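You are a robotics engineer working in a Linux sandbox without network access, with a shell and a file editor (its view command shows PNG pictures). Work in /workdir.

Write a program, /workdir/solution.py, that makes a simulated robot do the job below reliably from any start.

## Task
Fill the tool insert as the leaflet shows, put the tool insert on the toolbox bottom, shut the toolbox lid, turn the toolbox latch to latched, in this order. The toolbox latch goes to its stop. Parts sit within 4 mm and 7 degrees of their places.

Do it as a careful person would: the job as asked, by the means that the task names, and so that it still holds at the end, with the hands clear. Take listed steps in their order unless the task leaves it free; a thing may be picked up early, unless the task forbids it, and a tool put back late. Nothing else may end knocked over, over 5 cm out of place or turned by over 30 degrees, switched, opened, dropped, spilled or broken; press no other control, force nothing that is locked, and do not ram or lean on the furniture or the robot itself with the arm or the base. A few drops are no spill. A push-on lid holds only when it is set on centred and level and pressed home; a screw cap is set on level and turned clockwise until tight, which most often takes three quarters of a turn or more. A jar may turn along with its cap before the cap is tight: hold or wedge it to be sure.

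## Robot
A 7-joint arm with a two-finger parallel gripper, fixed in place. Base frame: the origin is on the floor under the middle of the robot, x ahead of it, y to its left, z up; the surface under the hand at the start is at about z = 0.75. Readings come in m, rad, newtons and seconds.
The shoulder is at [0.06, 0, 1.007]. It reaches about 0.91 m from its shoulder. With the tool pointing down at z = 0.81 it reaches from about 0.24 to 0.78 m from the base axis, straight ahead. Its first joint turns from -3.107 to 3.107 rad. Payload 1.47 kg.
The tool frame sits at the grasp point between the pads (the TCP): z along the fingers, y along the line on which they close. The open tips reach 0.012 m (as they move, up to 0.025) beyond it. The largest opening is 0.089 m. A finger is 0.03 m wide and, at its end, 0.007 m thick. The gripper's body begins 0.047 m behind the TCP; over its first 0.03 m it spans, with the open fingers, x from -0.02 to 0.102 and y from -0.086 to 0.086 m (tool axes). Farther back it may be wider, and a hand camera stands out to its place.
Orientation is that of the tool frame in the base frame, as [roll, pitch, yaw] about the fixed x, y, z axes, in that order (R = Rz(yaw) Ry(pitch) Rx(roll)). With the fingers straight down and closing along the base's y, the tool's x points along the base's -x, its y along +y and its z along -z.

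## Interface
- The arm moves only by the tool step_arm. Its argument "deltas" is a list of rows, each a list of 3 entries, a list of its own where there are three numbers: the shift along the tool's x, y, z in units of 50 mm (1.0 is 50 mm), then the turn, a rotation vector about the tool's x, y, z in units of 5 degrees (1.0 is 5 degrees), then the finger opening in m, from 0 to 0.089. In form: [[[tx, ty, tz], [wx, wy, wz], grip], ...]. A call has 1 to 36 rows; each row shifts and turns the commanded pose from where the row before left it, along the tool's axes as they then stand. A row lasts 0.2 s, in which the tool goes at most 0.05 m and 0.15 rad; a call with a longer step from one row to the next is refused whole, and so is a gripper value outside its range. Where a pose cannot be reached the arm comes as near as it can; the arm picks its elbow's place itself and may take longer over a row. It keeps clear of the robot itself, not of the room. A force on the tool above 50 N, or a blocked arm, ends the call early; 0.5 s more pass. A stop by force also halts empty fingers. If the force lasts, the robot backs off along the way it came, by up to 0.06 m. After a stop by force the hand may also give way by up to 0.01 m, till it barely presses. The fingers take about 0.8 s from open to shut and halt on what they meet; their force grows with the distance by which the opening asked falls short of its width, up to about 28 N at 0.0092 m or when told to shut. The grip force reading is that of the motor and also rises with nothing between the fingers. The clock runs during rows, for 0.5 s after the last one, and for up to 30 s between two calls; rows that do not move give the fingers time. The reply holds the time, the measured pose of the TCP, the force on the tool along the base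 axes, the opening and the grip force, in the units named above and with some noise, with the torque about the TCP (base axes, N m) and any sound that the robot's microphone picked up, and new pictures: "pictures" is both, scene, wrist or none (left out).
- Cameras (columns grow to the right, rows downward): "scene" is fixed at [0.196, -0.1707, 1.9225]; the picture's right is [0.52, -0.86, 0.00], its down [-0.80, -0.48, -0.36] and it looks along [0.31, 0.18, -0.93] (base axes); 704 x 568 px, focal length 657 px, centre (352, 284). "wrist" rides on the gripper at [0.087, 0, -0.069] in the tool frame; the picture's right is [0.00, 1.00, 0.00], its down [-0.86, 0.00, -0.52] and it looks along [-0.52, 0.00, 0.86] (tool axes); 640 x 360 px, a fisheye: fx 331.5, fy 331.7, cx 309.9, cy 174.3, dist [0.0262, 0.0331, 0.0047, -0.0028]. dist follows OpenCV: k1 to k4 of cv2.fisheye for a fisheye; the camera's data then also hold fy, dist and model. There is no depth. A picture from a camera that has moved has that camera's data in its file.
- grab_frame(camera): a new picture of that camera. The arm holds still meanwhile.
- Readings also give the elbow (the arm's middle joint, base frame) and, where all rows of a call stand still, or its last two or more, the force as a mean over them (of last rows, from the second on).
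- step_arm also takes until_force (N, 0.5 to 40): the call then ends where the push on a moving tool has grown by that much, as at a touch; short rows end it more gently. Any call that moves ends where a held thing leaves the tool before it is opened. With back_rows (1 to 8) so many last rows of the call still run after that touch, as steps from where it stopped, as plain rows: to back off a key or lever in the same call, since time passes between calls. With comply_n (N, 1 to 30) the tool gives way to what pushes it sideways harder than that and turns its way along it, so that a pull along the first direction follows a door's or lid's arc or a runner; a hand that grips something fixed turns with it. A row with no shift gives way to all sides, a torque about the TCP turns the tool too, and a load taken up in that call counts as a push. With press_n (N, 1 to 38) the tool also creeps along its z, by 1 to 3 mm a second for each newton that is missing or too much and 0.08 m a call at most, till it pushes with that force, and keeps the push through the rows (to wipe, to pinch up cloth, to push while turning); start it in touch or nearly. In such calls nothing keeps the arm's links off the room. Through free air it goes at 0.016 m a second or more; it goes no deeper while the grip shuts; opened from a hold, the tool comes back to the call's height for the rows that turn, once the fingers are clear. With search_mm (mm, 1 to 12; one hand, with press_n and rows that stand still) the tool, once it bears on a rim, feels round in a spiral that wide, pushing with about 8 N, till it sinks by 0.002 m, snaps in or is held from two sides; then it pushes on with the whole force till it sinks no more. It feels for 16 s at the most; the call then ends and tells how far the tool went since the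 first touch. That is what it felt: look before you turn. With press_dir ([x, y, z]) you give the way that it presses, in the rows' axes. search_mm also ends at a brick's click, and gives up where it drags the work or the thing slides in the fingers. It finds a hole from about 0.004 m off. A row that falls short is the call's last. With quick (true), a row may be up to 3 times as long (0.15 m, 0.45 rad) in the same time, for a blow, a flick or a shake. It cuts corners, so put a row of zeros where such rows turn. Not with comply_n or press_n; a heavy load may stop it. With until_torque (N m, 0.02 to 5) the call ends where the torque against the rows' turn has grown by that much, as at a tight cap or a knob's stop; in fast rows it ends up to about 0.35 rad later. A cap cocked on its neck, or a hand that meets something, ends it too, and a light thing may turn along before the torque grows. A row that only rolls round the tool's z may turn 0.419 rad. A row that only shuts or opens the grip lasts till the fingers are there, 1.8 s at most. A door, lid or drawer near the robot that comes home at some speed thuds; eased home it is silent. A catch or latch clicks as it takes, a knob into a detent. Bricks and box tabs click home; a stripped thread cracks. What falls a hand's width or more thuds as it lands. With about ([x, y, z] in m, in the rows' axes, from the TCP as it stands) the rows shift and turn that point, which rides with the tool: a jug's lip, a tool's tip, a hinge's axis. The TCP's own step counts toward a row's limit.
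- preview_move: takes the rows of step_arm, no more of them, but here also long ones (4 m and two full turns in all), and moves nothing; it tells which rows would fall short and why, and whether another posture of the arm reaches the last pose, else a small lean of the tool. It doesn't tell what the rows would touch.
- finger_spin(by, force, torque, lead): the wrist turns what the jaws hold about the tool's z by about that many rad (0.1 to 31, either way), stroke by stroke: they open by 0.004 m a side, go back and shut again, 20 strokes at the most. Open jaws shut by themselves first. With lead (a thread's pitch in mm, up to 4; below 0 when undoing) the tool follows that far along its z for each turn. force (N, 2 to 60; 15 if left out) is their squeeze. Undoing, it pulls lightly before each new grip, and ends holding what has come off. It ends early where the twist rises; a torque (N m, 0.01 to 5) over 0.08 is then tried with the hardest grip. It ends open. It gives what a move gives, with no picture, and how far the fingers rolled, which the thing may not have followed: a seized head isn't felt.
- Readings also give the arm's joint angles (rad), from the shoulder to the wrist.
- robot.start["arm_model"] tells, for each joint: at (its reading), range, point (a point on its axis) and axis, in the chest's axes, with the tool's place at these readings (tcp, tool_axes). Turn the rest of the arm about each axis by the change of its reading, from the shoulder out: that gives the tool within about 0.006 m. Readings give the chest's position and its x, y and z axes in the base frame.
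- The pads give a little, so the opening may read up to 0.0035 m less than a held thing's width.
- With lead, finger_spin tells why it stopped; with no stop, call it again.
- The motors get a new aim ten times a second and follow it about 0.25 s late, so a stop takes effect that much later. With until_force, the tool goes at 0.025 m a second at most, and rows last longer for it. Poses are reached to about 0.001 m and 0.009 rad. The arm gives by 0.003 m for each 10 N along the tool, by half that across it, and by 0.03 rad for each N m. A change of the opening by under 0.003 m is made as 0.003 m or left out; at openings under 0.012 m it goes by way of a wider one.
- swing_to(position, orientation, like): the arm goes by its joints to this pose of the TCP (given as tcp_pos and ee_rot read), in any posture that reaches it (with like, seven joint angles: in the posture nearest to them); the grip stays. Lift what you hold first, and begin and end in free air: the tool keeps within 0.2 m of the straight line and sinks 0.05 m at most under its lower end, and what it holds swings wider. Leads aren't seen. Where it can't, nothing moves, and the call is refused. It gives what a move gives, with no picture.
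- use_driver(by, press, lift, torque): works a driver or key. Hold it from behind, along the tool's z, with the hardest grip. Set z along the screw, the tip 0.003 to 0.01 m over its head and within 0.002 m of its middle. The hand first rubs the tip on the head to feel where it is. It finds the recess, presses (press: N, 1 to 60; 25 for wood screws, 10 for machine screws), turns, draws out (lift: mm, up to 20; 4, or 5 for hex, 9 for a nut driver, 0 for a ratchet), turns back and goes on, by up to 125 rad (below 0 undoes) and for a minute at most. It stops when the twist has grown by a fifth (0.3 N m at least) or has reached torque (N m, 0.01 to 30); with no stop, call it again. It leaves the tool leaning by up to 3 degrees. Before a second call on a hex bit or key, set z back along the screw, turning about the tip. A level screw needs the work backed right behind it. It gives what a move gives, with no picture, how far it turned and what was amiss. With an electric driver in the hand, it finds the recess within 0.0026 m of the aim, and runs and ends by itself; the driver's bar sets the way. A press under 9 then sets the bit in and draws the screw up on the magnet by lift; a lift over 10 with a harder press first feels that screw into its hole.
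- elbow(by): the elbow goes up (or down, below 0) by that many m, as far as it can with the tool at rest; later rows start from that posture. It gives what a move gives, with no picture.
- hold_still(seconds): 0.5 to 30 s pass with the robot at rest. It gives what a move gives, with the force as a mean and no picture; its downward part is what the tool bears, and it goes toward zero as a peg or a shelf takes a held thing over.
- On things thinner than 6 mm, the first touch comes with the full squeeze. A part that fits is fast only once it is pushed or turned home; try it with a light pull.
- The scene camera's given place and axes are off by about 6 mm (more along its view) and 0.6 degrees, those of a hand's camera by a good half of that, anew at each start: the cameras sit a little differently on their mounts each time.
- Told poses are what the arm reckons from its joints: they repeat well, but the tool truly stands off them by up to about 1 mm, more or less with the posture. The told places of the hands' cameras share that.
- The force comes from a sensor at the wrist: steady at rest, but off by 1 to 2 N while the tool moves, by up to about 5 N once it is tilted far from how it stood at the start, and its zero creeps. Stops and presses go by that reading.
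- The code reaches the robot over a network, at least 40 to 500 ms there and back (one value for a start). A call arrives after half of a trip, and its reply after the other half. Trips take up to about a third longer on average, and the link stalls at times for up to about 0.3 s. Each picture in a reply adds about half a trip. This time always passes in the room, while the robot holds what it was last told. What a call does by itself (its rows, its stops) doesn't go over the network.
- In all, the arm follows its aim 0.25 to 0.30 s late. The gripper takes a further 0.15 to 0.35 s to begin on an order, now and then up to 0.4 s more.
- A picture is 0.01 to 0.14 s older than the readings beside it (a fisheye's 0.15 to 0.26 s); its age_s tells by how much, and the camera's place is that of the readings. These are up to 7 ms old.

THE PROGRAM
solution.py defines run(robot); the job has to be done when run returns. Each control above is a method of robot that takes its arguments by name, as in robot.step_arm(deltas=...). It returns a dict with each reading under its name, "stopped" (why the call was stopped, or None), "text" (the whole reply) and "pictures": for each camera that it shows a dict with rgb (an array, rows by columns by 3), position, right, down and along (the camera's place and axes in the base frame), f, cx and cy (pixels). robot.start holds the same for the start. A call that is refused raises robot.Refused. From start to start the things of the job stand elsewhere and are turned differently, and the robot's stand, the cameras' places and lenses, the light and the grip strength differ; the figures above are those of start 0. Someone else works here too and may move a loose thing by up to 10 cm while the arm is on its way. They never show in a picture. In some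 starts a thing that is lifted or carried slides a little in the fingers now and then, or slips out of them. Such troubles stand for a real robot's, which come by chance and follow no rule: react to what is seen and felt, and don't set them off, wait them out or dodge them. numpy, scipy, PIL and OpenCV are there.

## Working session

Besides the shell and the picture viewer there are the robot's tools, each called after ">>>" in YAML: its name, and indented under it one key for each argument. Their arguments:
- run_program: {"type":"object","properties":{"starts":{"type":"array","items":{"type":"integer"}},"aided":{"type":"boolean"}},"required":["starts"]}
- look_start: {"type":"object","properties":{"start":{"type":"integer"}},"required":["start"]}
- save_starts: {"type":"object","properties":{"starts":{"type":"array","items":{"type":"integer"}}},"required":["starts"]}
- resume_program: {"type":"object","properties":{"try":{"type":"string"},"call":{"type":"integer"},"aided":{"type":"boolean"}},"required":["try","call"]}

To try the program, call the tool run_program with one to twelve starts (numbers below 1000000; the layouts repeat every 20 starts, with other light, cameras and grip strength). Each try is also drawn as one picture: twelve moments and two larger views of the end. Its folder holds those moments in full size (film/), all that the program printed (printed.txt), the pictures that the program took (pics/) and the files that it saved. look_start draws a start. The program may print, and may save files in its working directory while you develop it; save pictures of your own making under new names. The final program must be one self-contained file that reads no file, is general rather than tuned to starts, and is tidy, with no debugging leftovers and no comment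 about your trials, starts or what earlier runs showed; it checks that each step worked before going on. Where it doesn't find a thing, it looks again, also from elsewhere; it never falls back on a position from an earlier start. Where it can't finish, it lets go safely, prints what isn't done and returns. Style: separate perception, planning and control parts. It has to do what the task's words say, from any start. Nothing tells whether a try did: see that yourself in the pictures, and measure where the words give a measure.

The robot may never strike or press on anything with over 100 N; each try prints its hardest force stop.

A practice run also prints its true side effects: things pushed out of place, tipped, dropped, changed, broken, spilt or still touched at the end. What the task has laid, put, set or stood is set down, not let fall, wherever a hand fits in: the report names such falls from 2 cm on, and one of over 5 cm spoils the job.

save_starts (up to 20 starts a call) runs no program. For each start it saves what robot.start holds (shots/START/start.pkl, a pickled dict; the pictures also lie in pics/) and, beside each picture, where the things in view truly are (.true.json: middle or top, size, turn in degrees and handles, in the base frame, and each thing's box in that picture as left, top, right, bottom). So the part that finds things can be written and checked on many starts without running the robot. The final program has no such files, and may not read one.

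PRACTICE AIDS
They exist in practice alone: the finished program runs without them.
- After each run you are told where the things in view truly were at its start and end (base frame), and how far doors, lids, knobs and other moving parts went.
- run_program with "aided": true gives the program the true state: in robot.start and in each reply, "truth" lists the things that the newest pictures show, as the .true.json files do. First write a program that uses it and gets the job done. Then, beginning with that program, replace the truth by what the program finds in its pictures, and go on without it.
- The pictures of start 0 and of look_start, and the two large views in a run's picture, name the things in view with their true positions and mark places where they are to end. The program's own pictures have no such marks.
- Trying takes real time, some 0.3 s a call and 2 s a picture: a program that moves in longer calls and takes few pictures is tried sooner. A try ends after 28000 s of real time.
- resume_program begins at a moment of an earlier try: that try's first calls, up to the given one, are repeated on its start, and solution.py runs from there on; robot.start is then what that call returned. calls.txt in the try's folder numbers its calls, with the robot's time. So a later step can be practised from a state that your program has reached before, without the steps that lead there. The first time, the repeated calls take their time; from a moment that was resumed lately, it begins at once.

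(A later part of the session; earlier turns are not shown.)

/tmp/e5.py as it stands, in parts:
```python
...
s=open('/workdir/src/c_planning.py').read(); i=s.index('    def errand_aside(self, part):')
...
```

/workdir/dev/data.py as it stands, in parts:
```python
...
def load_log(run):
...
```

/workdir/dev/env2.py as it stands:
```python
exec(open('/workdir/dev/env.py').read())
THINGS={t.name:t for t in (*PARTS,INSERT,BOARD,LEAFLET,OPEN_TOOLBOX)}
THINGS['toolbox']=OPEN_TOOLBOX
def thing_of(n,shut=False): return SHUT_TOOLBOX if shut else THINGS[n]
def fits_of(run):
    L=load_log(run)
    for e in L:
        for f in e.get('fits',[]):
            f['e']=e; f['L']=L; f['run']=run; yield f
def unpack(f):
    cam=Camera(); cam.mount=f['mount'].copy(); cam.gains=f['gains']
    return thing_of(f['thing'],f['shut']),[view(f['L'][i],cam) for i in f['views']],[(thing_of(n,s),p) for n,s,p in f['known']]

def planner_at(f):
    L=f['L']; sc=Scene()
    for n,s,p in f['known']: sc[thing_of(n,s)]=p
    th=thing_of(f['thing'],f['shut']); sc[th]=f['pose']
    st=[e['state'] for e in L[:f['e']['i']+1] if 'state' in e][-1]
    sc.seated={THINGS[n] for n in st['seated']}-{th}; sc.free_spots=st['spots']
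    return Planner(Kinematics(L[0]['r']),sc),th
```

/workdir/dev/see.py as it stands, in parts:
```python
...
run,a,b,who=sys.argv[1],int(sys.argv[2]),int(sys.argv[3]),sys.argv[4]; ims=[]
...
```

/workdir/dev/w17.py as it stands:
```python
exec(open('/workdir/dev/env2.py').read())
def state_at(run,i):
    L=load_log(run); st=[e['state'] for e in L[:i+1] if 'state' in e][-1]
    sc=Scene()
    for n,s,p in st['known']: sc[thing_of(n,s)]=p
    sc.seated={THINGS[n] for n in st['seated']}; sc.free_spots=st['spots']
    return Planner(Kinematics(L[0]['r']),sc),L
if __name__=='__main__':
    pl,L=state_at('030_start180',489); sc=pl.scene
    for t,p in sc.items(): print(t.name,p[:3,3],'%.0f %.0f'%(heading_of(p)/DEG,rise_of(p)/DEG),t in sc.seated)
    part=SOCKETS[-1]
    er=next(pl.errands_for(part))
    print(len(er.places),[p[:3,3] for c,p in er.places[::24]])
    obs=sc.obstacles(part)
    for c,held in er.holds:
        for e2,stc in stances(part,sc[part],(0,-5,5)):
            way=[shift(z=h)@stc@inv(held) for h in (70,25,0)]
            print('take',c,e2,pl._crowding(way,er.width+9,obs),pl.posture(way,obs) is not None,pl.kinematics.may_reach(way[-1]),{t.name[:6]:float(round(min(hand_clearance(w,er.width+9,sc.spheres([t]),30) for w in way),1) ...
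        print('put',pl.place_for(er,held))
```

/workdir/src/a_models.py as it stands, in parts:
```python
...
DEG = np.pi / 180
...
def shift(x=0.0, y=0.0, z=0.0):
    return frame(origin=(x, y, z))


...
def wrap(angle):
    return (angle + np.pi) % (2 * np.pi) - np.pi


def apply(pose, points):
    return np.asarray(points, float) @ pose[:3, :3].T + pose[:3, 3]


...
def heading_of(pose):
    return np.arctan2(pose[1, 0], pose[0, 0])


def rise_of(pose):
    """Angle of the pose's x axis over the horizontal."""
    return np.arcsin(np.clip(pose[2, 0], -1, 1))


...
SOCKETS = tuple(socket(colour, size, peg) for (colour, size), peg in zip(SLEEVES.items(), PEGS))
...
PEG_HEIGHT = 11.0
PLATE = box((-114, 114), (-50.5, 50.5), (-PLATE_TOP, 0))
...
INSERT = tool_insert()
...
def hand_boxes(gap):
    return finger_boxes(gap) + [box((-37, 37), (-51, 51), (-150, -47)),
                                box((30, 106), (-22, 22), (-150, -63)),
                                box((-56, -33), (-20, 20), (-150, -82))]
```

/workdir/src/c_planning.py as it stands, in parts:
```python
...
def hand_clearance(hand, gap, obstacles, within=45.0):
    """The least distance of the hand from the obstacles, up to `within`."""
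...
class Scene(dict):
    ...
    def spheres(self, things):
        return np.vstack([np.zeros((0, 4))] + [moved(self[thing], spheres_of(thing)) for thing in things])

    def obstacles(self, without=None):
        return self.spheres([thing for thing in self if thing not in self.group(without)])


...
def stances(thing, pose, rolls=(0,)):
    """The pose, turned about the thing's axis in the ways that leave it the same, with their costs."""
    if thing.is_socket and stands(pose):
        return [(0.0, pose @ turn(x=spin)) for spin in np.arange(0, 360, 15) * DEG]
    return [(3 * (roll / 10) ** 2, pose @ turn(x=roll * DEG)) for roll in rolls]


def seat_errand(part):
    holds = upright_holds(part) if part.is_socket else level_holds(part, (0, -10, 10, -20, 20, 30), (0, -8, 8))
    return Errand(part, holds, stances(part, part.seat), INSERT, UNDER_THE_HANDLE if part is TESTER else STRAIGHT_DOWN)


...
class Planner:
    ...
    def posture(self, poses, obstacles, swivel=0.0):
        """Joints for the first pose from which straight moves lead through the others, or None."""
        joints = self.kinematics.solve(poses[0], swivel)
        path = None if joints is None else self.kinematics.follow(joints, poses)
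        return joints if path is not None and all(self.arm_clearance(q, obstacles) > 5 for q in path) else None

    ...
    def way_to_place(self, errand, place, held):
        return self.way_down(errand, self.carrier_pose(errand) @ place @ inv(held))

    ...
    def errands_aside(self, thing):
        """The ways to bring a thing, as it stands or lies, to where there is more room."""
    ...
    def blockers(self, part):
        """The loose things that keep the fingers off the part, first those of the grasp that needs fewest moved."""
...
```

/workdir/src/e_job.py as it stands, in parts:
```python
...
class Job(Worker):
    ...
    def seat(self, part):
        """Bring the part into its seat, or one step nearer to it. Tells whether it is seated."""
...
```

```bash
cd /workdir; cat > dev/w18.py <<'E'
__name__='x'
exec(open('/workdir/dev/w17.py').read())
pl,L=state_at('030_start188',197); sc=pl.scene
for t,p in sc.items(): print(t.name,p[:3,3],'%.0f %.0f'%(heading_of(p)/DEG,rise_of(p)/DEG),t in sc.seated, apply(inv(sc[INSERT]@t.seat),p[:3,3]) if t in sc.seated else '')
part=SOCKETS[1]
er=seat_errand(part)
rows=[]
for c,held in er.holds:
    for c2,place in er.places:
        way=pl.way_to_place(er,place,held); steps=np.concatenate([np.linspace(a, b, 8) for a, b in zip(way, way[1:])])
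        rooms={t.name[:6]:float(round(min(hand_clearance(w,er.width+4,sc.spheres([t]),3.5) for w in steps),1)) for t in sc if t is not part}
        rows.append((min(rooms.values()),round(c,1),{k:v for k,v in rooms.items() if v<2},pl.posture(way,sc.obstacles(part)) is not None if min(rooms.values())>-1 else None))
rows.sort(key=lambda r:-r[0])
for r in rows[:12]: print(r)
E
python dev/w18.py 2>&1 | cut -c1-220 | tail -40; grep -v '^   #' runs/030_start188/p.txt | cut -c1-150 | awk '/DROP mains/{f=1} /seat yellow socket @174/{f=0} f'
```

```text
open toolbox [551.8  339.99 750.  ] 18 0 False 
leaflet [ 751.8  -116.01  750.  ] 0 0 False 
tool insert [518.57  76.76 753.5 ] 68 0 False 
board [671.48   6.26 750.  ] 180 -0 False 
big cross-head screwdriver [538.35  36.48 768.79] 68 0 True [ 1.01 -0.16  0.28]
slim flat screwdriver [485.59  45.22 768.54] 68 -0 True [ 1.13 -0.29  0.03]
slim cross-head screwdriver [474.3   74.24 768.5 ] -112 -0 True [-0.43  0.42 -0.  ]
mains tester [512.23  56.63 770.32] -111 -1 True [ 1.28 -1.11  1.81]
green socket [575.64 128.49 766.83] -124 90 True [ 0.13 -0.44 -0.09]
yellow socket [403.84 240.89 762.5 ] 125 90 False 
red socket [718.81 -12.77 771.5 ] 74 90 False 
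pink socket [644.2    4.78 771.5 ] 139 90 False 
purple socket [700.04  50.38 771.5 ] -92 90 False 
white socket [644.69 -41.29 771.5 ] -117 90 False 
(-2.6, 9.0, {'open t': 0.4, 'tool i': -2.6}, None)
(-3.3, 5.1, {'open t': -1.8, 'tool i': -3.3}, None)
(-4.0, 3.8, {'open t': -2.5, 'tool i': -4.0}, None)
(-5.0, 6.2, {'open t': 0.4, 'tool i': -5.0}, None)
(-5.0, 6.2, {'open t': 0.4, 'tool i': -5.0}, None)
(-5.0, 8.0, {'tool i': -5.0, 'mains ': 1.9}, None)
(-5.0, 6.2, {'tool i': -5.0}, None)
(-5.0, 7.2, {'tool i': -5.0}, None)
(-5.0, 6.2, {'tool i': -5.0}, None)
(-5.0, 7.2, {'tool i': -5.0}, None)
(-5.4, 9.0, {'tool i': -5.4}, None)
(-5.4, 12.0, {'tool i': -5.4}, None)
DROP mains tester
!! SETBACK the mains tester slipped out of the fingers @144
== back_off  @144 
== seat mains tester @145 
== find mains tester @145 
  fit fit_nea mains test FAIL [49 33] c0.50 s0.2 [-0.8  4.4 -1.5  0.1  1.6 -0.5]
  detect mains test [91 96] c0.79 s0.3 [514.2  57.6 770.3] -110/0 1.4s
  fit fit_nea green sock FAIL
  detect green sock NONE 4.6s
  fit keep_up tool inser ok [76] c0.58 s0.0 [ 0.6 -0.6  0.  -0.  -0.   0. ]
== seat green socket @149 
== find green socket @149 
  fit fit_nea green sock ok [79 85] c0.44 s0.4 [ 0.2 -0.2  0.6  0.   0.   0. ]
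  fit fit_nea yellow soc ok [84 81] c0.53 s0.8 [-0.   0.4 -0.2  0.   0.   0. ]
  fit fit_nea red socket ok [86] c0.31 s0.0 [ 0.  -0.3  0.   0.   0.   0. ]
  fit fit_nea pink socke ok [87 79] c0.44 s0.2 [0.1 0.2 0.3 0.  0.  0. ]
  fit fit_nea purple soc ok [85 89] c0.49 s0.3 [ 0.3 -0.1  0.8  0.   0.   0. ]
  fit fit_nea white sock ok [81 90] c0.00 s0.2 [-1.2  0.3 -1.7  0.   0.   0. ]
  detect white sock NONE 1.7s
  hex green  177/90 0.10
  hex green  177/90 0.11
== take green socket  @153 
  fit keep_up green sock ok [83] c0.56 s0.0 [-1.2 -0.   0.   0.   0.   0. ]
  fit keep_up green sock ok [84] c0.72 s0.0 [-0.1  0.3 -0.   0.   0.   0. ]
  fit track_i green sock ok [90] c0.79 s0.0 [-0.4  0.1 -0.  -0.2 -0.  -0. ]
== put  @162 green socket
  fit track_i green sock ok [82] c0.80 s0.0 [ 0.6  0.1  1.4 -0.   1.1 -0. ]
  fit fit_amo green sock ok [74] c0.81 s0.0 [0.7 0.1 0.2 0.  1.9 0. ]
  fit keep_up tool inser ok [79] c0.70 s0.0 [-1.2  1.6  0.  -0.   0.  -0.1]
  fit track_i green sock ok [80] c0.72 s0.0 [ 0.2 -0.2  0.2  0.1  0.4  0. ]
  fit fit_amo green sock ok [86] c0.73 s0.0 [ 0.5 -0.2  0.1  0.2  1.5  0.1]
  fit keep_up tool inser ok [63] c0.69 s0.0 [ 0.3  0.5 -0.  -0.   0.  -0.4]
  dab green socket [-1.3 -2.2  0. ]
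  fit track_i green sock ok [79] c0.94 s0.0 [ 0.7  0.3  0.1 -0.1  2.  -0. ]
  fit fit_amo green sock ok [77] c0.93 s0.0 [ 0.2  0.2 -0.1 -0.2  0.5  0. ]
  dab green socket [-1.3 -2.2  0. ]
  dab green socket [-1.3 -2.2  0. ]
  fit keep_up tool inser ok [79] c0.74 s0.0 [-0.7 -0.9  0.  -0.   0.   0. ]
  fit track_i green sock ok [90] c0.74 s0.0 [-0.2  0.4  0.1  0.   0.   0. ]
```

```bash
cd /workdir; cat dev/mc2.py; cat dev/truthlib.py; cat dev/data.py
```

```text
exec(open('/workdir/dev/env2.py').read())
import os,collections,time,multiprocessing as mp
if len(sys.argv)>2: exec(open(sys.argv[2]).read())
S=[]
for run in ('024_start99','024_start95','024_start92','023_start81','023_start85','024_start98','028_start164','028_start160'):
    L=load_log(run); S+=[({k:v for k,v in L[0]['r'].items() if k!='pictures'},e['state']) for e in L if e.get('state',{}).get('step')=='seat' and 4<=len(e['state']['seated'])<10 and sum('socket' not in x for x in e['state']['seated'])==4]
def one(seed):
    rng=np.random.default_rng(seed); start,st=S[rng.integers(len(S))]; sc=Scene()
    for nm,s,p in st['known']: sc[thing_of(nm,s)]=p
    sc.seated={THINGS[x] for x in st['seated']}; sc.free_spots=st['spots']
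    part=[p for p in PARTS if p not in sc.seated and p.is_socket][0]; r=part.width/2; K=sc.known(part)
    while True:
        loc=(rng.uniform(56,112),rng.uniform(-49,49)); h=rng.uniform(0,6.28)
        pose=sc[INSERT]@axis_pose((*loc,r),h); body=apply(pose,lattice(np.linspace(-12.5,12.5,11),np.linspace(-r,r,7),[0]))
        q=apply(inv(sc[INSERT]),body)
        if q[:,0].min()<55.5: continue
        if all(cdist(q[:,:2],[s.seat[:2,3]]).min()>(s.width/2 if s in sc.seated else 2.5) for s in SOCKETS): break
    sc[part]=pose; pl=Planner(Kinematics(start),sc); steps=[]; room=9; t0=time.time()
    for k in range(6):
        er,gr=pl.first_doable(pl.errands_for(part))
        if er is None: steps.append('STUCK'); break
        room=min(room,hand_clearance(sc[er.thing]@gr,er.width+OPEN_TO_TAKE,sc.obstacles(er.thing)))
        if er.thing is part: steps.append('ends' if er.by_the_ends else 'tilt' if len(er.holds)==2 else 'level'); break
        steps.append('nb'); sc.seated.discard(er.thing); sc.place(er.thing,pl.place_for(er,inv(gr))[1])
    return ' '.join(steps),room,part.name[:4],np.round(loc),round(h/DEG)%180,time.time()-t0
with mp.Pool(int(os.environ.get('J',2))) as P: R=P.map(one,range(int(sys.argv[1])),1)
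print(dict(collections.Counter(r[0] for r in R)))
print('rooms <0.3 %d, <1 %d, <2 %d'%tuple(sum(r[1]<v and 'STUCK' not in r[0] for r in R) for v in (0.3,1,2)),'time max %.0f mean %.1f'%(max(r[5] for r in R),np.mean([r[5] for r in R])))
print('; '.join('%s %s %d'%r[2:5] for r in R if 'STUCK' in r[0]))
NAMES={p:(p.name.replace(' socket',' wrench socket') if p.is_socket else p.name.replace('mains tester','mains tester screwdriver')) for p in PARTS}
def true_part(p,t):
    c=1000*np.array(t['centre'])
    if p.is_socket:
        if t['tilt']<30: return axis_pose(c,0,np.pi/2)
        return axis_pose(c,(t['yaw']+90)*DEG,0)
    return axis_pose(c,t['yaw']*DEG,-t['tilt']*DEG)
def true_poses(T):
    D={}
    if 'tool insert' in T:
        t=T['tool insert']; D[INSERT]=axis_pose((1000*t['centre'][0],1000*t['centre'][1],753.5),t['yaw']*DEG)
    if 'toolbox bottom' in T:
        t=T['toolbox bottom']; D[OPEN_TOOLBOX]=axis_pose((1000*t['top'][0],1000*t['top'][1],750),(t['yaw']+90)*DEG)
    for p,n in NAMES.items():
        if n in T: D[p]=true_part(p,T[n])
    return D
import pickle,glob,os,cv2,numpy as np
def load_log(run):
    d='/workdir/runs/'+run; L=pickle.load(open(d+'/log.pkl','rb'))
    n=sum('wrist' in e['r']['pictures'] for e in L)
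    files=sorted(glob.glob(d+'/pics/*_wrist.png'),key=lambda f:int(os.path.basename(f).split('_')[0]))
    files=files[len(files)-n:]; k=0; T={}
    for i,e in enumerate(L):
        e['i']=i
        for t in e['r'].get('truth',[]) or []: T[t['name']]=t
        e['truth']=dict(T)
        if 'wrist' in e['r']['pictures']: e['file']=files[k]; k+=1
    return L
def pic(e):
    p=dict(e['r']['pictures']['wrist']); p['rgb']=cv2.imread(e['file'])[...,::-1].copy(); return p
def gam(im,g=0.7):
    f=im.astype(np.float32); f/=np.percentile(f,99.5); return (255*np.clip(f,0,1)**g).astype(np.uint8)
def save(name,rgb): cv2.imwrite('/workdir/v/'+name+'.png',np.ascontiguousarray(rgb[...,::-1]))
def grid(ims,cols):
    h=max(i.shape[0] for i in ims);w=max(i.shape[1] for i in ims)
    ims=[cv2.copyMakeBorder(i,0,h-i.shape[0],0,w-i.shape[1],0) for i in ims]
    while len(ims)%cols: ims.append(ims[0]*0)
    return np.vstack([np.hstack(ims[i:i+cols]) for i in range(0,len(ims),cols)])
```

```bash
cd /workdir; cat > dev/w19.py <<'E'
exec(open('/workdir/dev/env2.py').read())
import glob,os
# first jump of each thing's true pose before it is handled
for run in sorted(glob.glob('/workdir/runs/0[23]*')):
    if not os.path.exists(run+'/log.pkl'): continue
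    name=os.path.basename(run)
    try: L=load_log(name)
    except Exception as e: continue
    last={}; out=[]
    for e in L:
        r=e['r']
        if 'tcp_pos' not in r: continue
        for t in r.get('truth',[]) or []:
            if 'centre' not in t: continue
            c=1000*np.array(t['centre']); n=t['name']
            if n in last:
                c0,y0,i0,near=last[n]
                if norm(c-c0)>12 and not near and norm(1000*np.array(r['tcp_pos'])-c)>60 and abs(c[2]-c0[2])<3 and ('insert' in n or 'board' in n or 'leaf' in n or n=='toolbox'): out.append((n[:12],i0,e['i'],(c-c0)[:2].round(),round(t.get('yaw',0)-y0)))
            last[n]=(c,t.get('yaw',0),e['i'],False)
    if out: print(name,out)
E
python dev/w19.py 2>&1 | cut -c1-220 | tail -50
```

```text
020_start67 [('tool insert', 10, 11, array([-60.,  46.]), 1)]
020_start68 [('tool insert', 305, 306, array([-37., 195.]), -245)]
020_start72 [('tool insert', 304, 305, array([ -54., -325.]), 14)]
023_start63 [('tool insert', 287, 288, array([110.,  82.]), 112)]
023_start85 [('tool insert', 10, 11, array([-84.,  43.]), -1)]
024_start115 [('tool insert', 10, 11, array([-92., -23.]), -5)]
024_start88 [('tool insert', 302, 303, array([-38., 197.]), -245)]
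024_start95 [('tool insert', 10, 11, array([-81.,  40.]), 1)]
026_start122 [('tool insert', 10, 11, array([-39.,  55.]), -3), ('tool insert', 11, 12, array([-18.,  27.]), 1)]
026_start129 [('tool insert', 309, 310, array([90., 74.]), 115), ('tool insert', 310, 311, array([ -4., 209.]), -245)]
027_start147 [('tool insert', 10, 11, array([-32.,  41.]), -7)]
027_start149 [('tool insert', 310, 311, array([90., 71.]), 114), ('tool insert', 311, 312, array([ -3., 210.]), -245)]
027_start159 [('tool insert', 361, 362, array([56., 19.]), 115), ('tool insert', 362, 363, array([ 46., 164.]), -246)]
028_start147 [('tool insert', 10, 11, array([-53.,  29.]), -2)]
030_start184 [('tool insert', 10, 11, array([-15.,  50.]), -1)]
030_start187 [('tool insert', 10, 11, array([-44.,  32.]), -2)]
030_start188 [('tool insert', 10, 11, array([11., 69.]), -1)]
```

```bash
cd /workdir; cp -r src src_old11; python dev/see.py 030_start184 206 224 fit_near,locate yellow 2>&1 | cut -c1-200 | tail; cp v/a.png v/b.png; grep -v '^   #' runs/030_start194/p.txt | cut -c1-130 | awk '/DROP slim/{f=1} /seat slim flat screwdriver @201/{f=0} f' | head -70
```

```text
210 fit_nea False est [-23.8   3.9 112.3] rise 90 true [-21.2  22.3 116.1] tilt 90 yaw -57.0 gap 8.0
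217 fit_nea True est [ 4.8 -0.  68. ] rise -1 true [ 4.5 -1.  68.9] tilt 90 yaw -57.0 gap 8.0
217 fit_nea True est [ 4.7 -0.  67.9] rise -0 true [ 4.5 -1.  68.9] tilt 90 yaw -57.0 gap 8.0
224 fit_nea True est [ 3.3  0.4 68.2] rise 3 true [ 4.3  1.3 69.1] tilt 90 yaw -57.0 gap 8.0
224 fit_nea True est [ 3.5  0.4 68.2] rise 0 true [ 4.3  1.3 69.1] tilt 90 yaw -57.0 gap 8.0
DROP slim flat screwdriver
!! SETBACK the slim flat screwdriver slipped out of the fingers @69
== back_off  @69 
== seat slim flat screwdriver @70 
== find slim flat screwdriver @70 
  fit fit_nea slim flat  FAIL [31 28] c0.83 s0.3 [ 0.5  2.9  5.9  0.  -2.9  5.4]
  detect slim flat  NONE 0.7s
  fit fit_nea slim flat  FAIL [38] c1.00 s0.0 [4.3 2.3 0.  0.  0.  5. ]
  detect slim flat  NONE 0.5s
  fit fit_nea slim flat  ok [92] c1.00 s0.0 [-5.   6.4 -0.  -0.  -0.   2.8]
  fit fit_nea slim flat  FAIL [38 60] c1.00 s1.5 [-0.4 -1.3 -0.   0.   0.  -0.2]
  detect slim flat  NONE 0.8s
  fit fit_nea slim flat  ok [67] c0.00 s0.0 [-2.1 -0.9 -0.   0.   0.   0.3]
  detect slim flat  [75] c1.00 s0.0 [579.2 145.3 755.4] -76/0 0.4s
  fit fit_nea slim flat  FAIL [34 36] c0.77 s0.6 [ 1.  -0.2 -0.  -0.  -0.   1.2]
  detect slim flat  NONE 0.6s
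  fit fit_nea slim flat  FAIL
  detect slim flat  [85] c0.96 s0.0 [511.7 433.7 755.4] -98/0 0.7s
  fit fit_nea slim flat  FAIL [10  7] c0.00 s0.1 [ -2.6   6.8   1.8   0.1   2.2 -10.1]
  detect slim flat  NONE 0.6s
  fit fit_nea slim flat  FAIL
  detect slim flat  NONE 0.6s
  fit fit_nea slim flat  FAIL
  detect slim flat  NONE 0.4s
  fit fit_nea slim flat  FAIL
  detect slim flat  NONE 0.4s
  fit fit_nea slim flat  FAIL [0] c0.00 s0.0 [-0.  0.  0.  0.  0.  0.]
  detect slim flat  [93] c1.00 s0.0 [751.2 501.6 755.4] -5/0 0.4s
  fit fit_nea slim flat  FAIL
  detect slim flat  [62] c0.82 s0.0 [785.4 532.1 755.4] -2/0 0.5s
  fit fit_nea slim flat  FAIL
  fit fit_nea slim flat  FAIL
  detect slim flat  NONE 0.4s
  fit fit_nea slim flat  FAIL
  detect slim flat  NONE 0.4s
  fit fit_nea slim flat  FAIL
  detect slim flat  NONE 0.4s
  fit fit_nea slim flat  FAIL
  detect slim flat  [72] c1.00 s0.0 [114.5 532.3 755.4] -135/0 0.4s
  fit fit_nea slim flat  FAIL [ 0 11] c0.00 s0.0 [-2.  -1.4  1.6  0.   0.2  0.5]
  detect slim flat  NONE 0.6s
  fit fit_nea slim flat  FAIL
  detect slim flat  NONE 0.4s
  fit fit_nea slim flat  FAIL
  detect slim flat  NONE 0.4s
  fit fit_nea slim flat  FAIL
  detect slim flat  NONE 0.4s
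  fit fit_nea slim flat  FAIL
  detect slim flat  NONE 0.4s
  fit fit_nea slim flat  FAIL
  detect slim flat  NONE 0.4s
!! SETBACK the slim flat screwdriver can't be found @140
== back_off  @140 
== seat slim flat screwdriver @140 
== find slim flat screwdriver @140 
   refused swing_to it found no way there; nothing moved
  fit fit_nea slim flat  FAIL [ 4 11] c0.00 s0.1 [ 2.  -0.8 -0.   0.  -0.  -1.8]
  detect slim flat  NONE 0.5s
  fit fit_nea slim flat  FAIL [15] c0.00 s0.0 [-1.5  1.  -0.  -0.  -0.   9.8]
  detect slim flat  NONE 0.4s
  fit fit_nea slim flat  FAIL [0] c0.00 s0.0 [0. 0. 0. 0. 0. 0.]
  detect slim flat  NONE 0.4s
  fit fit_nea slim flat  ok [67] c1.00 s0.0 [ 0.5  0.7  0.  -0.  -0.   1.1]
  detect slim flat  [72] c1.00 s0.0 [117.3 534.3 755.4] -134/0 0.4s
  fit fit_nea slim flat  FAIL [ 0 16] c0.00 s0.1 [-1.3 -3.4 -0.   0.  -0.   0. ]
  detect slim flat  NONE 0.5s
  fit fit_nea slim flat  FAIL [0] c0.00 s0.0 [-0.  0.  0.  0.  0.  0.]
  detect slim flat  NONE 0.4s
  fit fit_nea slim flat  FAIL [3] c0.00 s0.0 [ -8.3  -7.7   0.   -0.   -0.  -12.5]
  detect slim flat  [73] c1.00 s0.0 [739.2 502.2 755.4] -6/0 0.4s
```

View /workdir/v/b.png

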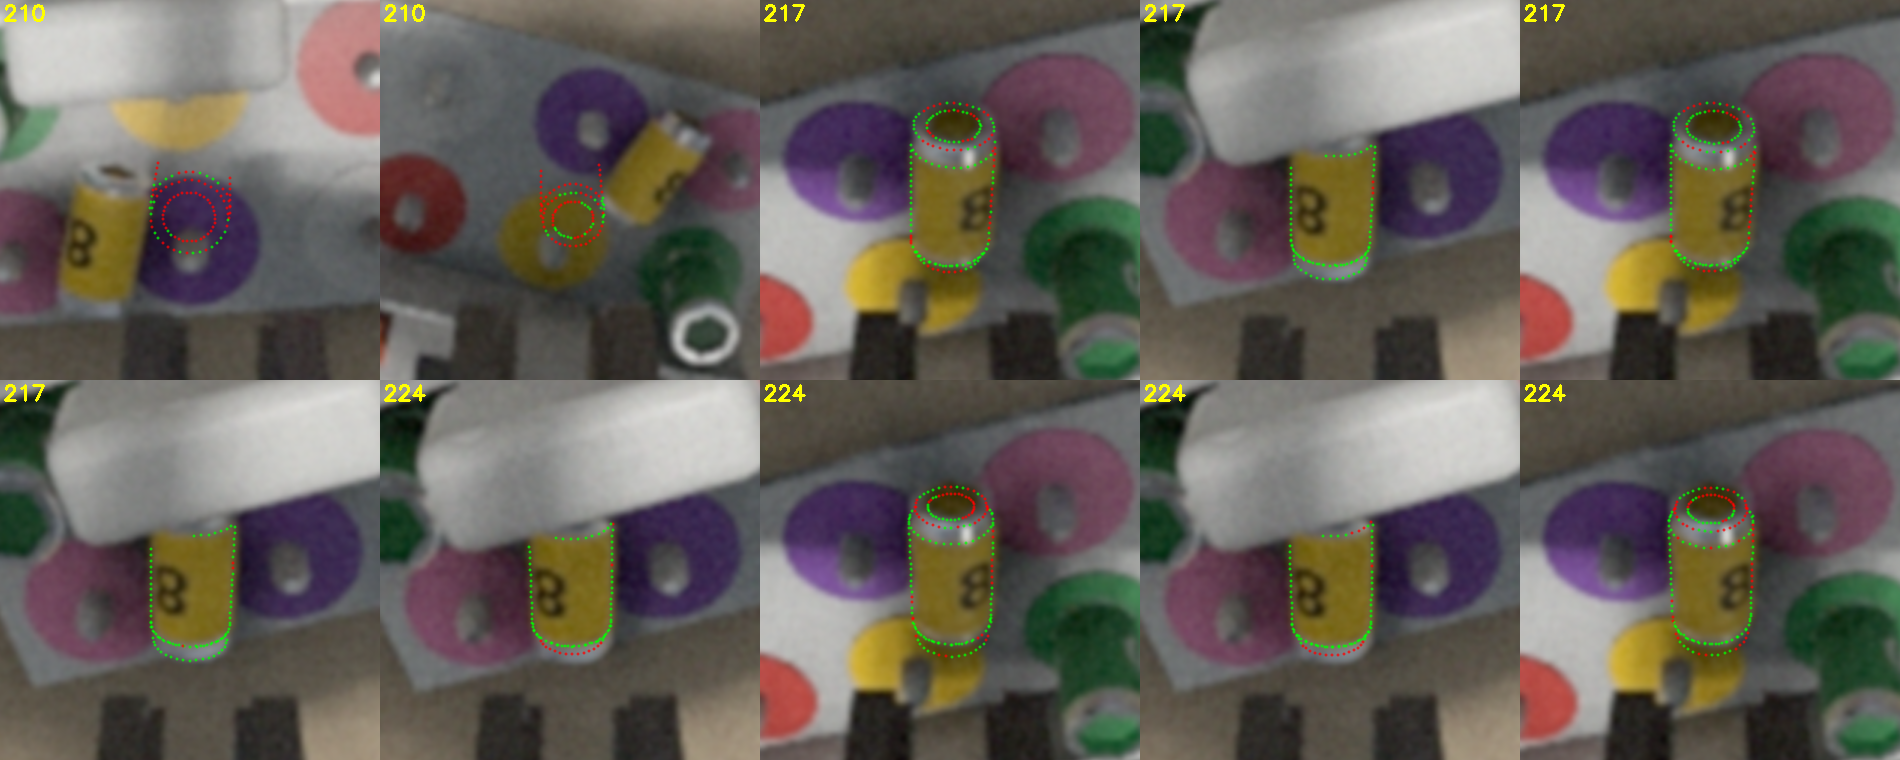

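```bash
cd /workdir; cat > dev/w20.py <<'E'
__name__='x'
exec(open('/workdir/dev/w17.py').read())
pl,L=state_at('030_start184',233); sc=pl.scene; part=SOCKETS[1]
print(apply(inv(sc[INSERT]),sc[part][:3,3]),wrap(heading_of(sc[part])-heading_of(sc[INSERT]))/DEG,rise_of(sc[part])/DEG,[s.seat[:2,3] for s in SOCKETS],PEG_HEIGHT,PLATE,hand_boxes(20)[:3], [t.name for t in pl.blockers(part)])
for slack in (9,5):
  for er in pl.errands_aside(part):
    best=[]
    for c,held in er.holds:
        for e2,stc in stances(part,sc[part],(0,-5,5,-10,10,-15,15)):
            way=[shift(z=h)@stc@inv(held) for h in (70,25,12,0)]; gap=er.width+slack
            rooms={t.name[:6]:float(round(min(hand_clearance(w,gap,sc.spheres([t]),3.5) for w in way),1)) for t in sc if t is not part}
            best.append((rooms['tool i'],round(float(c+e2),1),{k:v for k,v in rooms.items() if v<1},pl.posture(way,sc.obstacles(part)) is not None if rooms['tool i']>-1 else None))
    best.sort(key=lambda b:-b[0]); print('   ',slack,er.by_the_ends); [print('       ',b) for b in best[:5]]
E
python dev/w20.py 2>&1 | cut -c1-260 | tail -40; python dev/see.py 030_start194 70 92 fit_near "slim flat" 2>&1 | cut -c1-200 | tail
```

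```text
[ 94.3  -14.36   6.5 ] 163.24949721215341 1.7301815642761201e-09 [array([ 69.3, -33. ]), array([69.3,  0. ]), array([69.3, 33. ]), array([ 99.3, -33. ]), array([99.3,  0. ]), array([99.3, 33. ])] 11.0 [[-114.   -50.5   -3.5]
 [ 114.    50.5    0. ]] [array([[-15.5 ,  10.  , -80.  ],
       [ 15.5 ,  17.  ,  24.86]]), array([[-15.5 , -17.  , -80.  ],
       [ 15.5 , -10.  ,  24.86]]), array([[-15.5 ,  10.  , -80.  ],
       [ 15.5 ,  22.5 ,  14.86]])] []
    9 False
        (0.6, 18.2, {'tool i': 0.6, 'green ': -6.9}, True)
        (0.6, 17.7, {'tool i': 0.6, 'green ': -6.9}, True)
        (0.3, 14.2, {'tool i': 0.3, 'green ': -6.9}, True)
        (0.3, 13.7, {'tool i': 0.3, 'green ': -6.9}, True)
        (0.2, 22.0, {'tool i': 0.2, 'green ': -6.7}, True)
    9 True
        (-2.8, 12.8, {'tool i': -2.8, 'green ': -6.9}, None)
        (-2.8, 12.8, {'tool i': -2.8, 'green ': -6.9}, None)
        (-4.3, 9.1, {'tool i': -4.3, 'green ': -5.8}, None)
        (-4.3, 9.1, {'tool i': -4.3, 'green ': -5.8}, None)
        (-4.8, 6.8, {'tool i': -4.8, 'green ': -4.0}, None)
    5 False
        (0.6, 18.2, {'tool i': 0.6, 'green ': -6.3}, True)
        (0.6, 17.7, {'tool i': 0.6, 'green ': -6.3}, True)
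        (0.3, 14.2, {'tool i': 0.3, 'green ': -7.1}, True)
        (0.3, 13.7, {'tool i': 0.3, 'green ': -7.1}, True)
        (-0.0, 11.9, {'tool i': -0.0, 'green ': -5.3}, True)
    5 True
        (-2.5, 12.8, {'tool i': -2.5, 'green ': -6.0}, None)
        (-2.5, 12.8, {'tool i': -2.5, 'green ': -6.0}, None)
        (-3.9, 9.1, {'tool i': -3.9, 'green ': -6.0}, None)
        (-3.9, 9.1, {'tool i': -3.9, 'green ': -6.0}, None)
        (-4.7, 9.1, {'tool i': -4.7}, None)
74 fit_nea False est [-11.    0.   93.6] rise 0 true [-13.2   8.6  78.8] tilt 122 yaw -78.0 gap 8.0
76 fit_nea False est [-67.9  -0.5 187.5] rise 0 true [-60.   -8.7 174.5] tilt 122 yaw -78.0 gap 8.0
78 fit_nea True est [ 39.  109.6 211.5] rise 0 true [ 41.2 105.3 196.9] tilt 122 yaw -78.0 gap 8.0
84 fit_nea False est [-11.    0.1  94. ] rise 0 true [-11.6   4.3  79.3] tilt 122 yaw -78.0 gap 8.0
86 fit_nea True est [  33.9 -127.   209.5] rise -0 true [  35.7 -128.3  194.9] tilt 122 yaw -78.0 gap 8.0
90 fit_nea False est [-11.7   0.9  93.8] rise -0 true [-25.5  -8.4  78. ] tilt 122 yaw -78.0 gap 8.0
```

View /workdir/v/a.png

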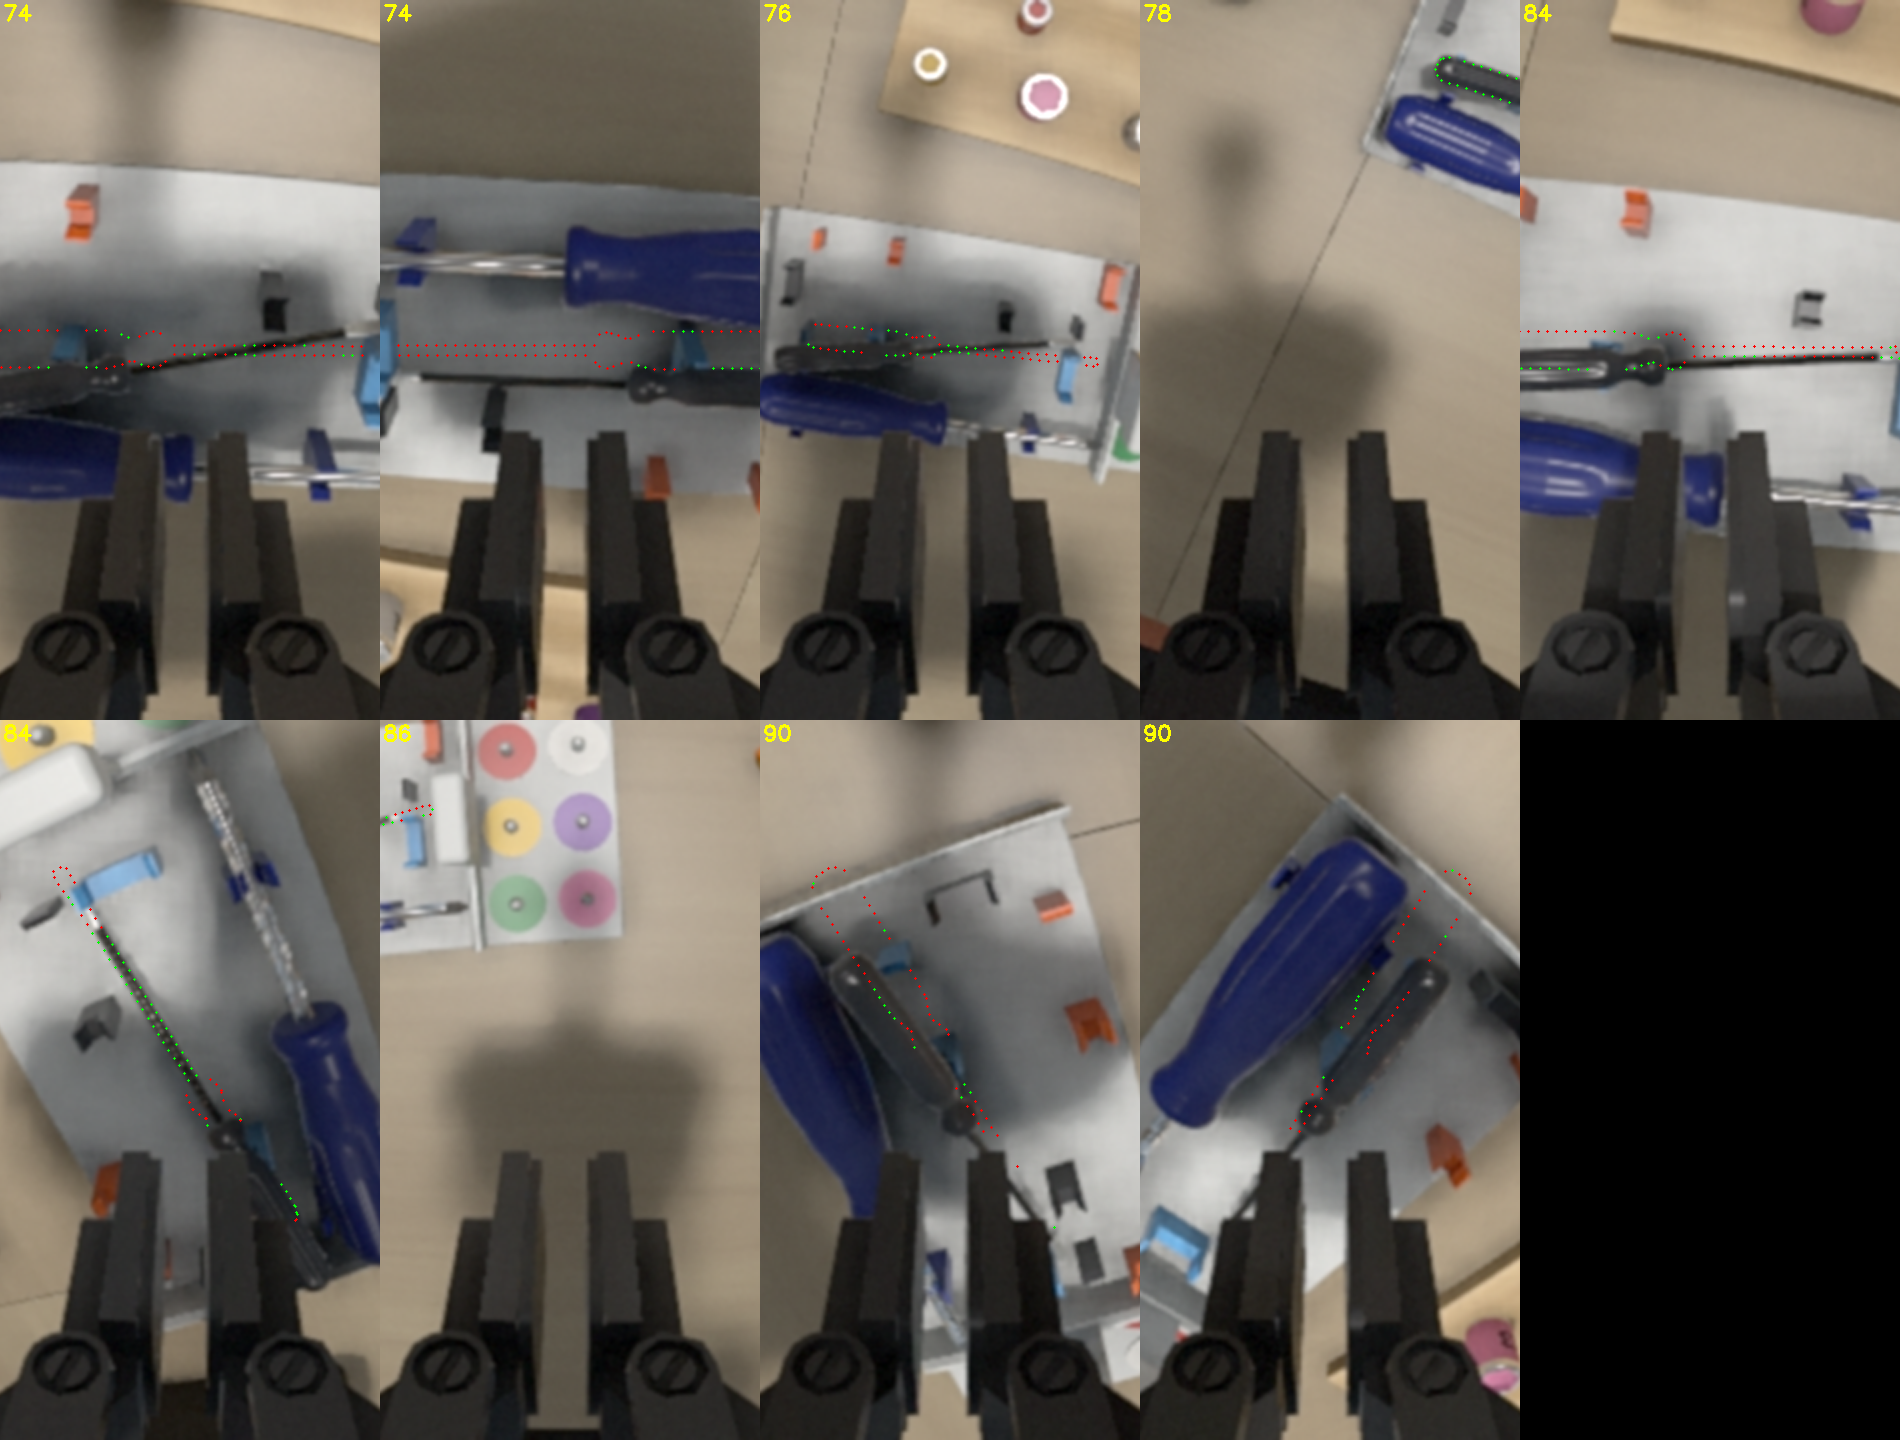

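```bash
cd /workdir; grep -n '^def \|^class ' src/b_perception.py | tr '\n' ' ' | sed 's/def //g' | cut -c1-2500; echo; awk '/^def track\(/{f=1} /^def calibrate/{f=0} f' src/b_perception.py | head -220
```

```text
5:class Camera: 20:tint(rgb): 26:between(values, low, high, soft): 30:colour_chance(tints, colour): 46:class View: 111:hides(thing, points, eye): 121:silhouette(piece, eye, spacing): 137:outline_of(thing, eye): 159:visible_outline(thing, pose, view, known): 166:find_edges(view, outline, reach): 198:class Fit: 210:twist_rows(gradients, points, pose): 216:fit_outline(thing, guess, views, leeway, reach=8.0, known=(), axes=None, mount_leeway=(0,) * 6): 257:colour_share(view, colour, points, known): 263:showing(thing, pose, views, known): 267:colour_match(thing, pose, views, known): 282:track(thing, guess, views, leeway, reach=8.0, known=(), axes=None, least=0.5): 292:search(thing, rest, views, area, cell, known=(), count=3): 329:square_around(point, half): 333:end_for_end(part, pose): 343:beyond(thing, point, known): 349:grounds(point, known): 356:settle(part, fit, known): 369:wide_apart(views, point): 375:best_aligned(thing, poses, shifts, views, known): 390:fit_near(thing, guess, views, known, in_depth): 401:locate(thing, guess, views, known): 413:calibrate(camera, thing, guess, views): 436:track_in_hand(thing, pose, view, pads, known, resting): 457:track_in_seat(part, seat, views, known): 465:guesses_for(part, views, area, known): 484:detect(thing, views, area, known): 495:hex_evidence(socket, pose, view): 513:hex_first(socket, pose, views): 522:tab_is_covered(pose, views): 528:bare_table(views, spots): 

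def track(thing, guess, views, leeway, reach=8.0, known=(), axes=None, least=0.5):
    """The thing's fit near the guess, or None if the views don't show it there."""
    views = showing(thing, guess, views, known)
    if not views:
        return None
    fit = fit_outline(thing, guess, views, leeway, reach, known, axes)
    fit.colour = colour_match(thing, fit.pose, views, known)
    return fit if min(fit.support) >= least and fit.strain < 2.5 else None


def search(thing, rest, views, area, cell, known=(), count=3):
    """The poses in this area, resting so, at which the thing's colours suit the views best, with their scores."""
    margin = int(max(norm(points, axis=1).max() for _, _, points in thing.probes) / cell) + 2
    xs, ys = (np.arange(low - margin * cell, high + margin * cell, cell) for low, high in area.T[:2])
    ground = np.stack(np.broadcast_arrays(xs[:, None], ys, 0.0), axis=-1)
    masks = [view.uncovered(known) for view in views]
    pixels, maps, probes = {}, {}, []
    for colour, weight, points in thing.probes:
        for point in apply(rest, points):
            level = 4 * round(point[2] / 4)
            if level not in pixels:
                pixels[level] = [view.project(ground + level * UP).astype(np.float32) for view in views]
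            if (colour, level) not in maps:
                seen = sum(view.sample(at, mask) for view, at, mask in zip(views, pixels[level], masks))
                votes = sum(view.sample(at, mask * view.chance(colour))
                            for view, at, mask in zip(views, pixels[level], masks))
                maps[colour, level] = (votes + 0.02) / (seen + 0.06)
            probes.append((maps[colour, level], weight, point))
    shape = len(xs) - 2 * margin, len(ys) - 2 * margin
    headings = [0.0] if rest[2, 0] > 0.9 else np.linspace(0, 2 * np.pi, min(max(4 * margin, 24), 120), endpoint=False)
    best, best_heading = np.full(shape, -np.inf, np.float32), np.zeros(shape)
    for heading in headings:
        score, spin = np.zeros(shape, np.float32), turn(z=heading)
        for votes, weight, point in probes:
            i, j = margin + np.round(apply(spin, point)[:2] / cell).astype(int)
            score += np.float32(weight) * votes[i:i + shape[0], j:j + shape[1]]
        best_heading[score > best] = heading
        best = np.maximum(best, score)
    best = best / sum(max(weight, 0) for _, weight, _ in probes)
    found, gap = [], max(2, int(10 / cell), margin // 4)
    for _ in range(count):
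        i, j = np.unravel_index(cv2.GaussianBlur(best, (0, 0), 0.6).argmax(), shape)
        found.append((best[i, j], shift(xs[margin + i], ys[margin + j]) @ turn(z=best_heading[i, j]) @ rest))
        best[max(i - gap, 0):i + gap, max(j - gap, 0):j + gap] = -1
    return found


def square_around(point, half):
    return np.array([point - half, point + half])


def end_for_end(part, pose):
    """The part turned round about the middle of its coloured stretch."""
    if part.is_socket:
        return pose @ turn(z=np.pi)
    middle = part.probes[0][2].mean(axis=0)
    turned = turn(z=np.pi) @ frame(pose[:3, :3])
    origin = apply(pose, middle) - apply(turned, middle)
    return shift(*origin[:2], pose[2, 3]) @ turned


def beyond(thing, point, known):
    """How far the point lies outside the known thing's footprint; infinity if the thing isn't known."""
    return min(((np.abs(apply(inv(pose), point)) - thing.vertices.max(axis=0))[:2].max()
                for other, pose in known if other is thing), default=np.inf)


def grounds(point, known):
    """The heights of the open surfaces on which a part may rest at this point: the table and the board."""
    off_board, off_insert = beyond(BOARD, point, known), beyond(INSERT, point, known)
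    return [ground for ground, here in ((0.0, off_board > -6), (BOARD_TOP, off_board < 6 or off_board == np.inf))
            if here and off_insert > 0]


def settle(part, fit, known):
    """Give the fit the height and tilt of the part's rest if it is near to one. Tells whether it is possible at all."""
    pose = fit.pose
    rest = part.rests[0 if stands(pose) else -1]
    rise, floors = rise_of(pose if stands(pose) else rest), grounds(pose[:3, 3], known)
    for ground in floors:
        if abs(rest[2, 3] + ground - pose[2, 3]) < 3 and abs(rise - rise_of(pose)) < 5 * DEG:
            fit.pose = axis_pose((*pose[:2, 3], rest[2, 3] + ground), heading_of(pose), rise)
            return True
    fit.aloft = True
    return pose[2, 3] > rest[2, 3] + min(floors, default=PLATE_TOP) - 3


def wide_apart(views, point):
    """Whether the views look at the point from sides different enough to tell its height."""
    ways = unit([view.eye - point for view in views]).reshape(-1, 3)
    return (ways @ ways.T).min(initial=1.0) < np.cos(35 * DEG)


def best_aligned(thing, poses, shifts, views, known):
    """Of the poses, moved by any of the shifts, the one whose outline runs most along the views' edges."""
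    scores = np.zeros((len(poses), len(shifts)))
    for (score, pose), view in itertools.product(zip(scores, poses), views):
        outline = visible_outline(thing, pose, view, known)
        if len(outline):
            along = unit(view.project(outline[:, 0] + 0.1 * outline[:, 1]) - view.project(outline[:, 0]))
            pixels = np.clip(view.project(outline[:, 0] + shifts[:, None]), 2, view.size - 3)
            across, lengthwise = (norm(view.sample(pixels + way) - view.sample(pixels - way), axis=2)
                                  for way in (along[:, ::-1] * (1, -1), along))
            score += np.tanh((across - lengthwise) / (0.15 * view.sample(pixels).mean(axis=2) + 0.01)).mean(axis=1)
    pose, offset = np.unravel_index(scores.argmax(), scores.shape)
    return shift(*shifts[offset]) @ poses[pose]


def fit_near(thing, guess, views, known, in_depth):
    """The fit of a thing up to a centimetre from the guess, or None. Only `in_depth` may its height differ."""
    lies, reach = not stands(guess), 10
    if thing.is_socket:
        headings, span = heading_of(guess) + np.arange(-30, 31, 15) * DEG, np.arange(-10, 10.1, 1.0)
        turned = [axis_pose(guess[:3, 3], heading, rise_of(guess)) for heading in headings]
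        guess, reach = best_aligned(thing, turned if lies else [guess], lattice(span, span, [0]), views, known), 6
    fit = track(thing, guess, views, (8, 8, 6 * in_depth, 0, 0.1 * in_depth * lies, 0.3 * lies), reach, known)
    return fit if fit and (not in_depth or settle(thing, fit, known)) else None


def locate(thing, guess, views, known):
    """The fit of a thing that is at rest near the guess, or None. A socket among the pegs most likely lies flat."""
    views = showing(thing, guess, views, known)
    fit = fit_near(thing, guess, views, known, isinstance(thing, Part) and wide_apart(views, guess[:3, 3]))
    if thing.is_socket and not stands(guess) and beyond(INSERT, guess[:3, 3], known) < 0:
        on_plate = shift(*guess[:2, 3], PLATE_TOP) @ turn(z=heading_of(guess)) @ thing.rests[-1]
        flat = fit_near(thing, on_plate, views, known, in_depth=False)
        if flat and (fit is None or flat.score > fit.score - 0.13):
            return flat
    return fit
```

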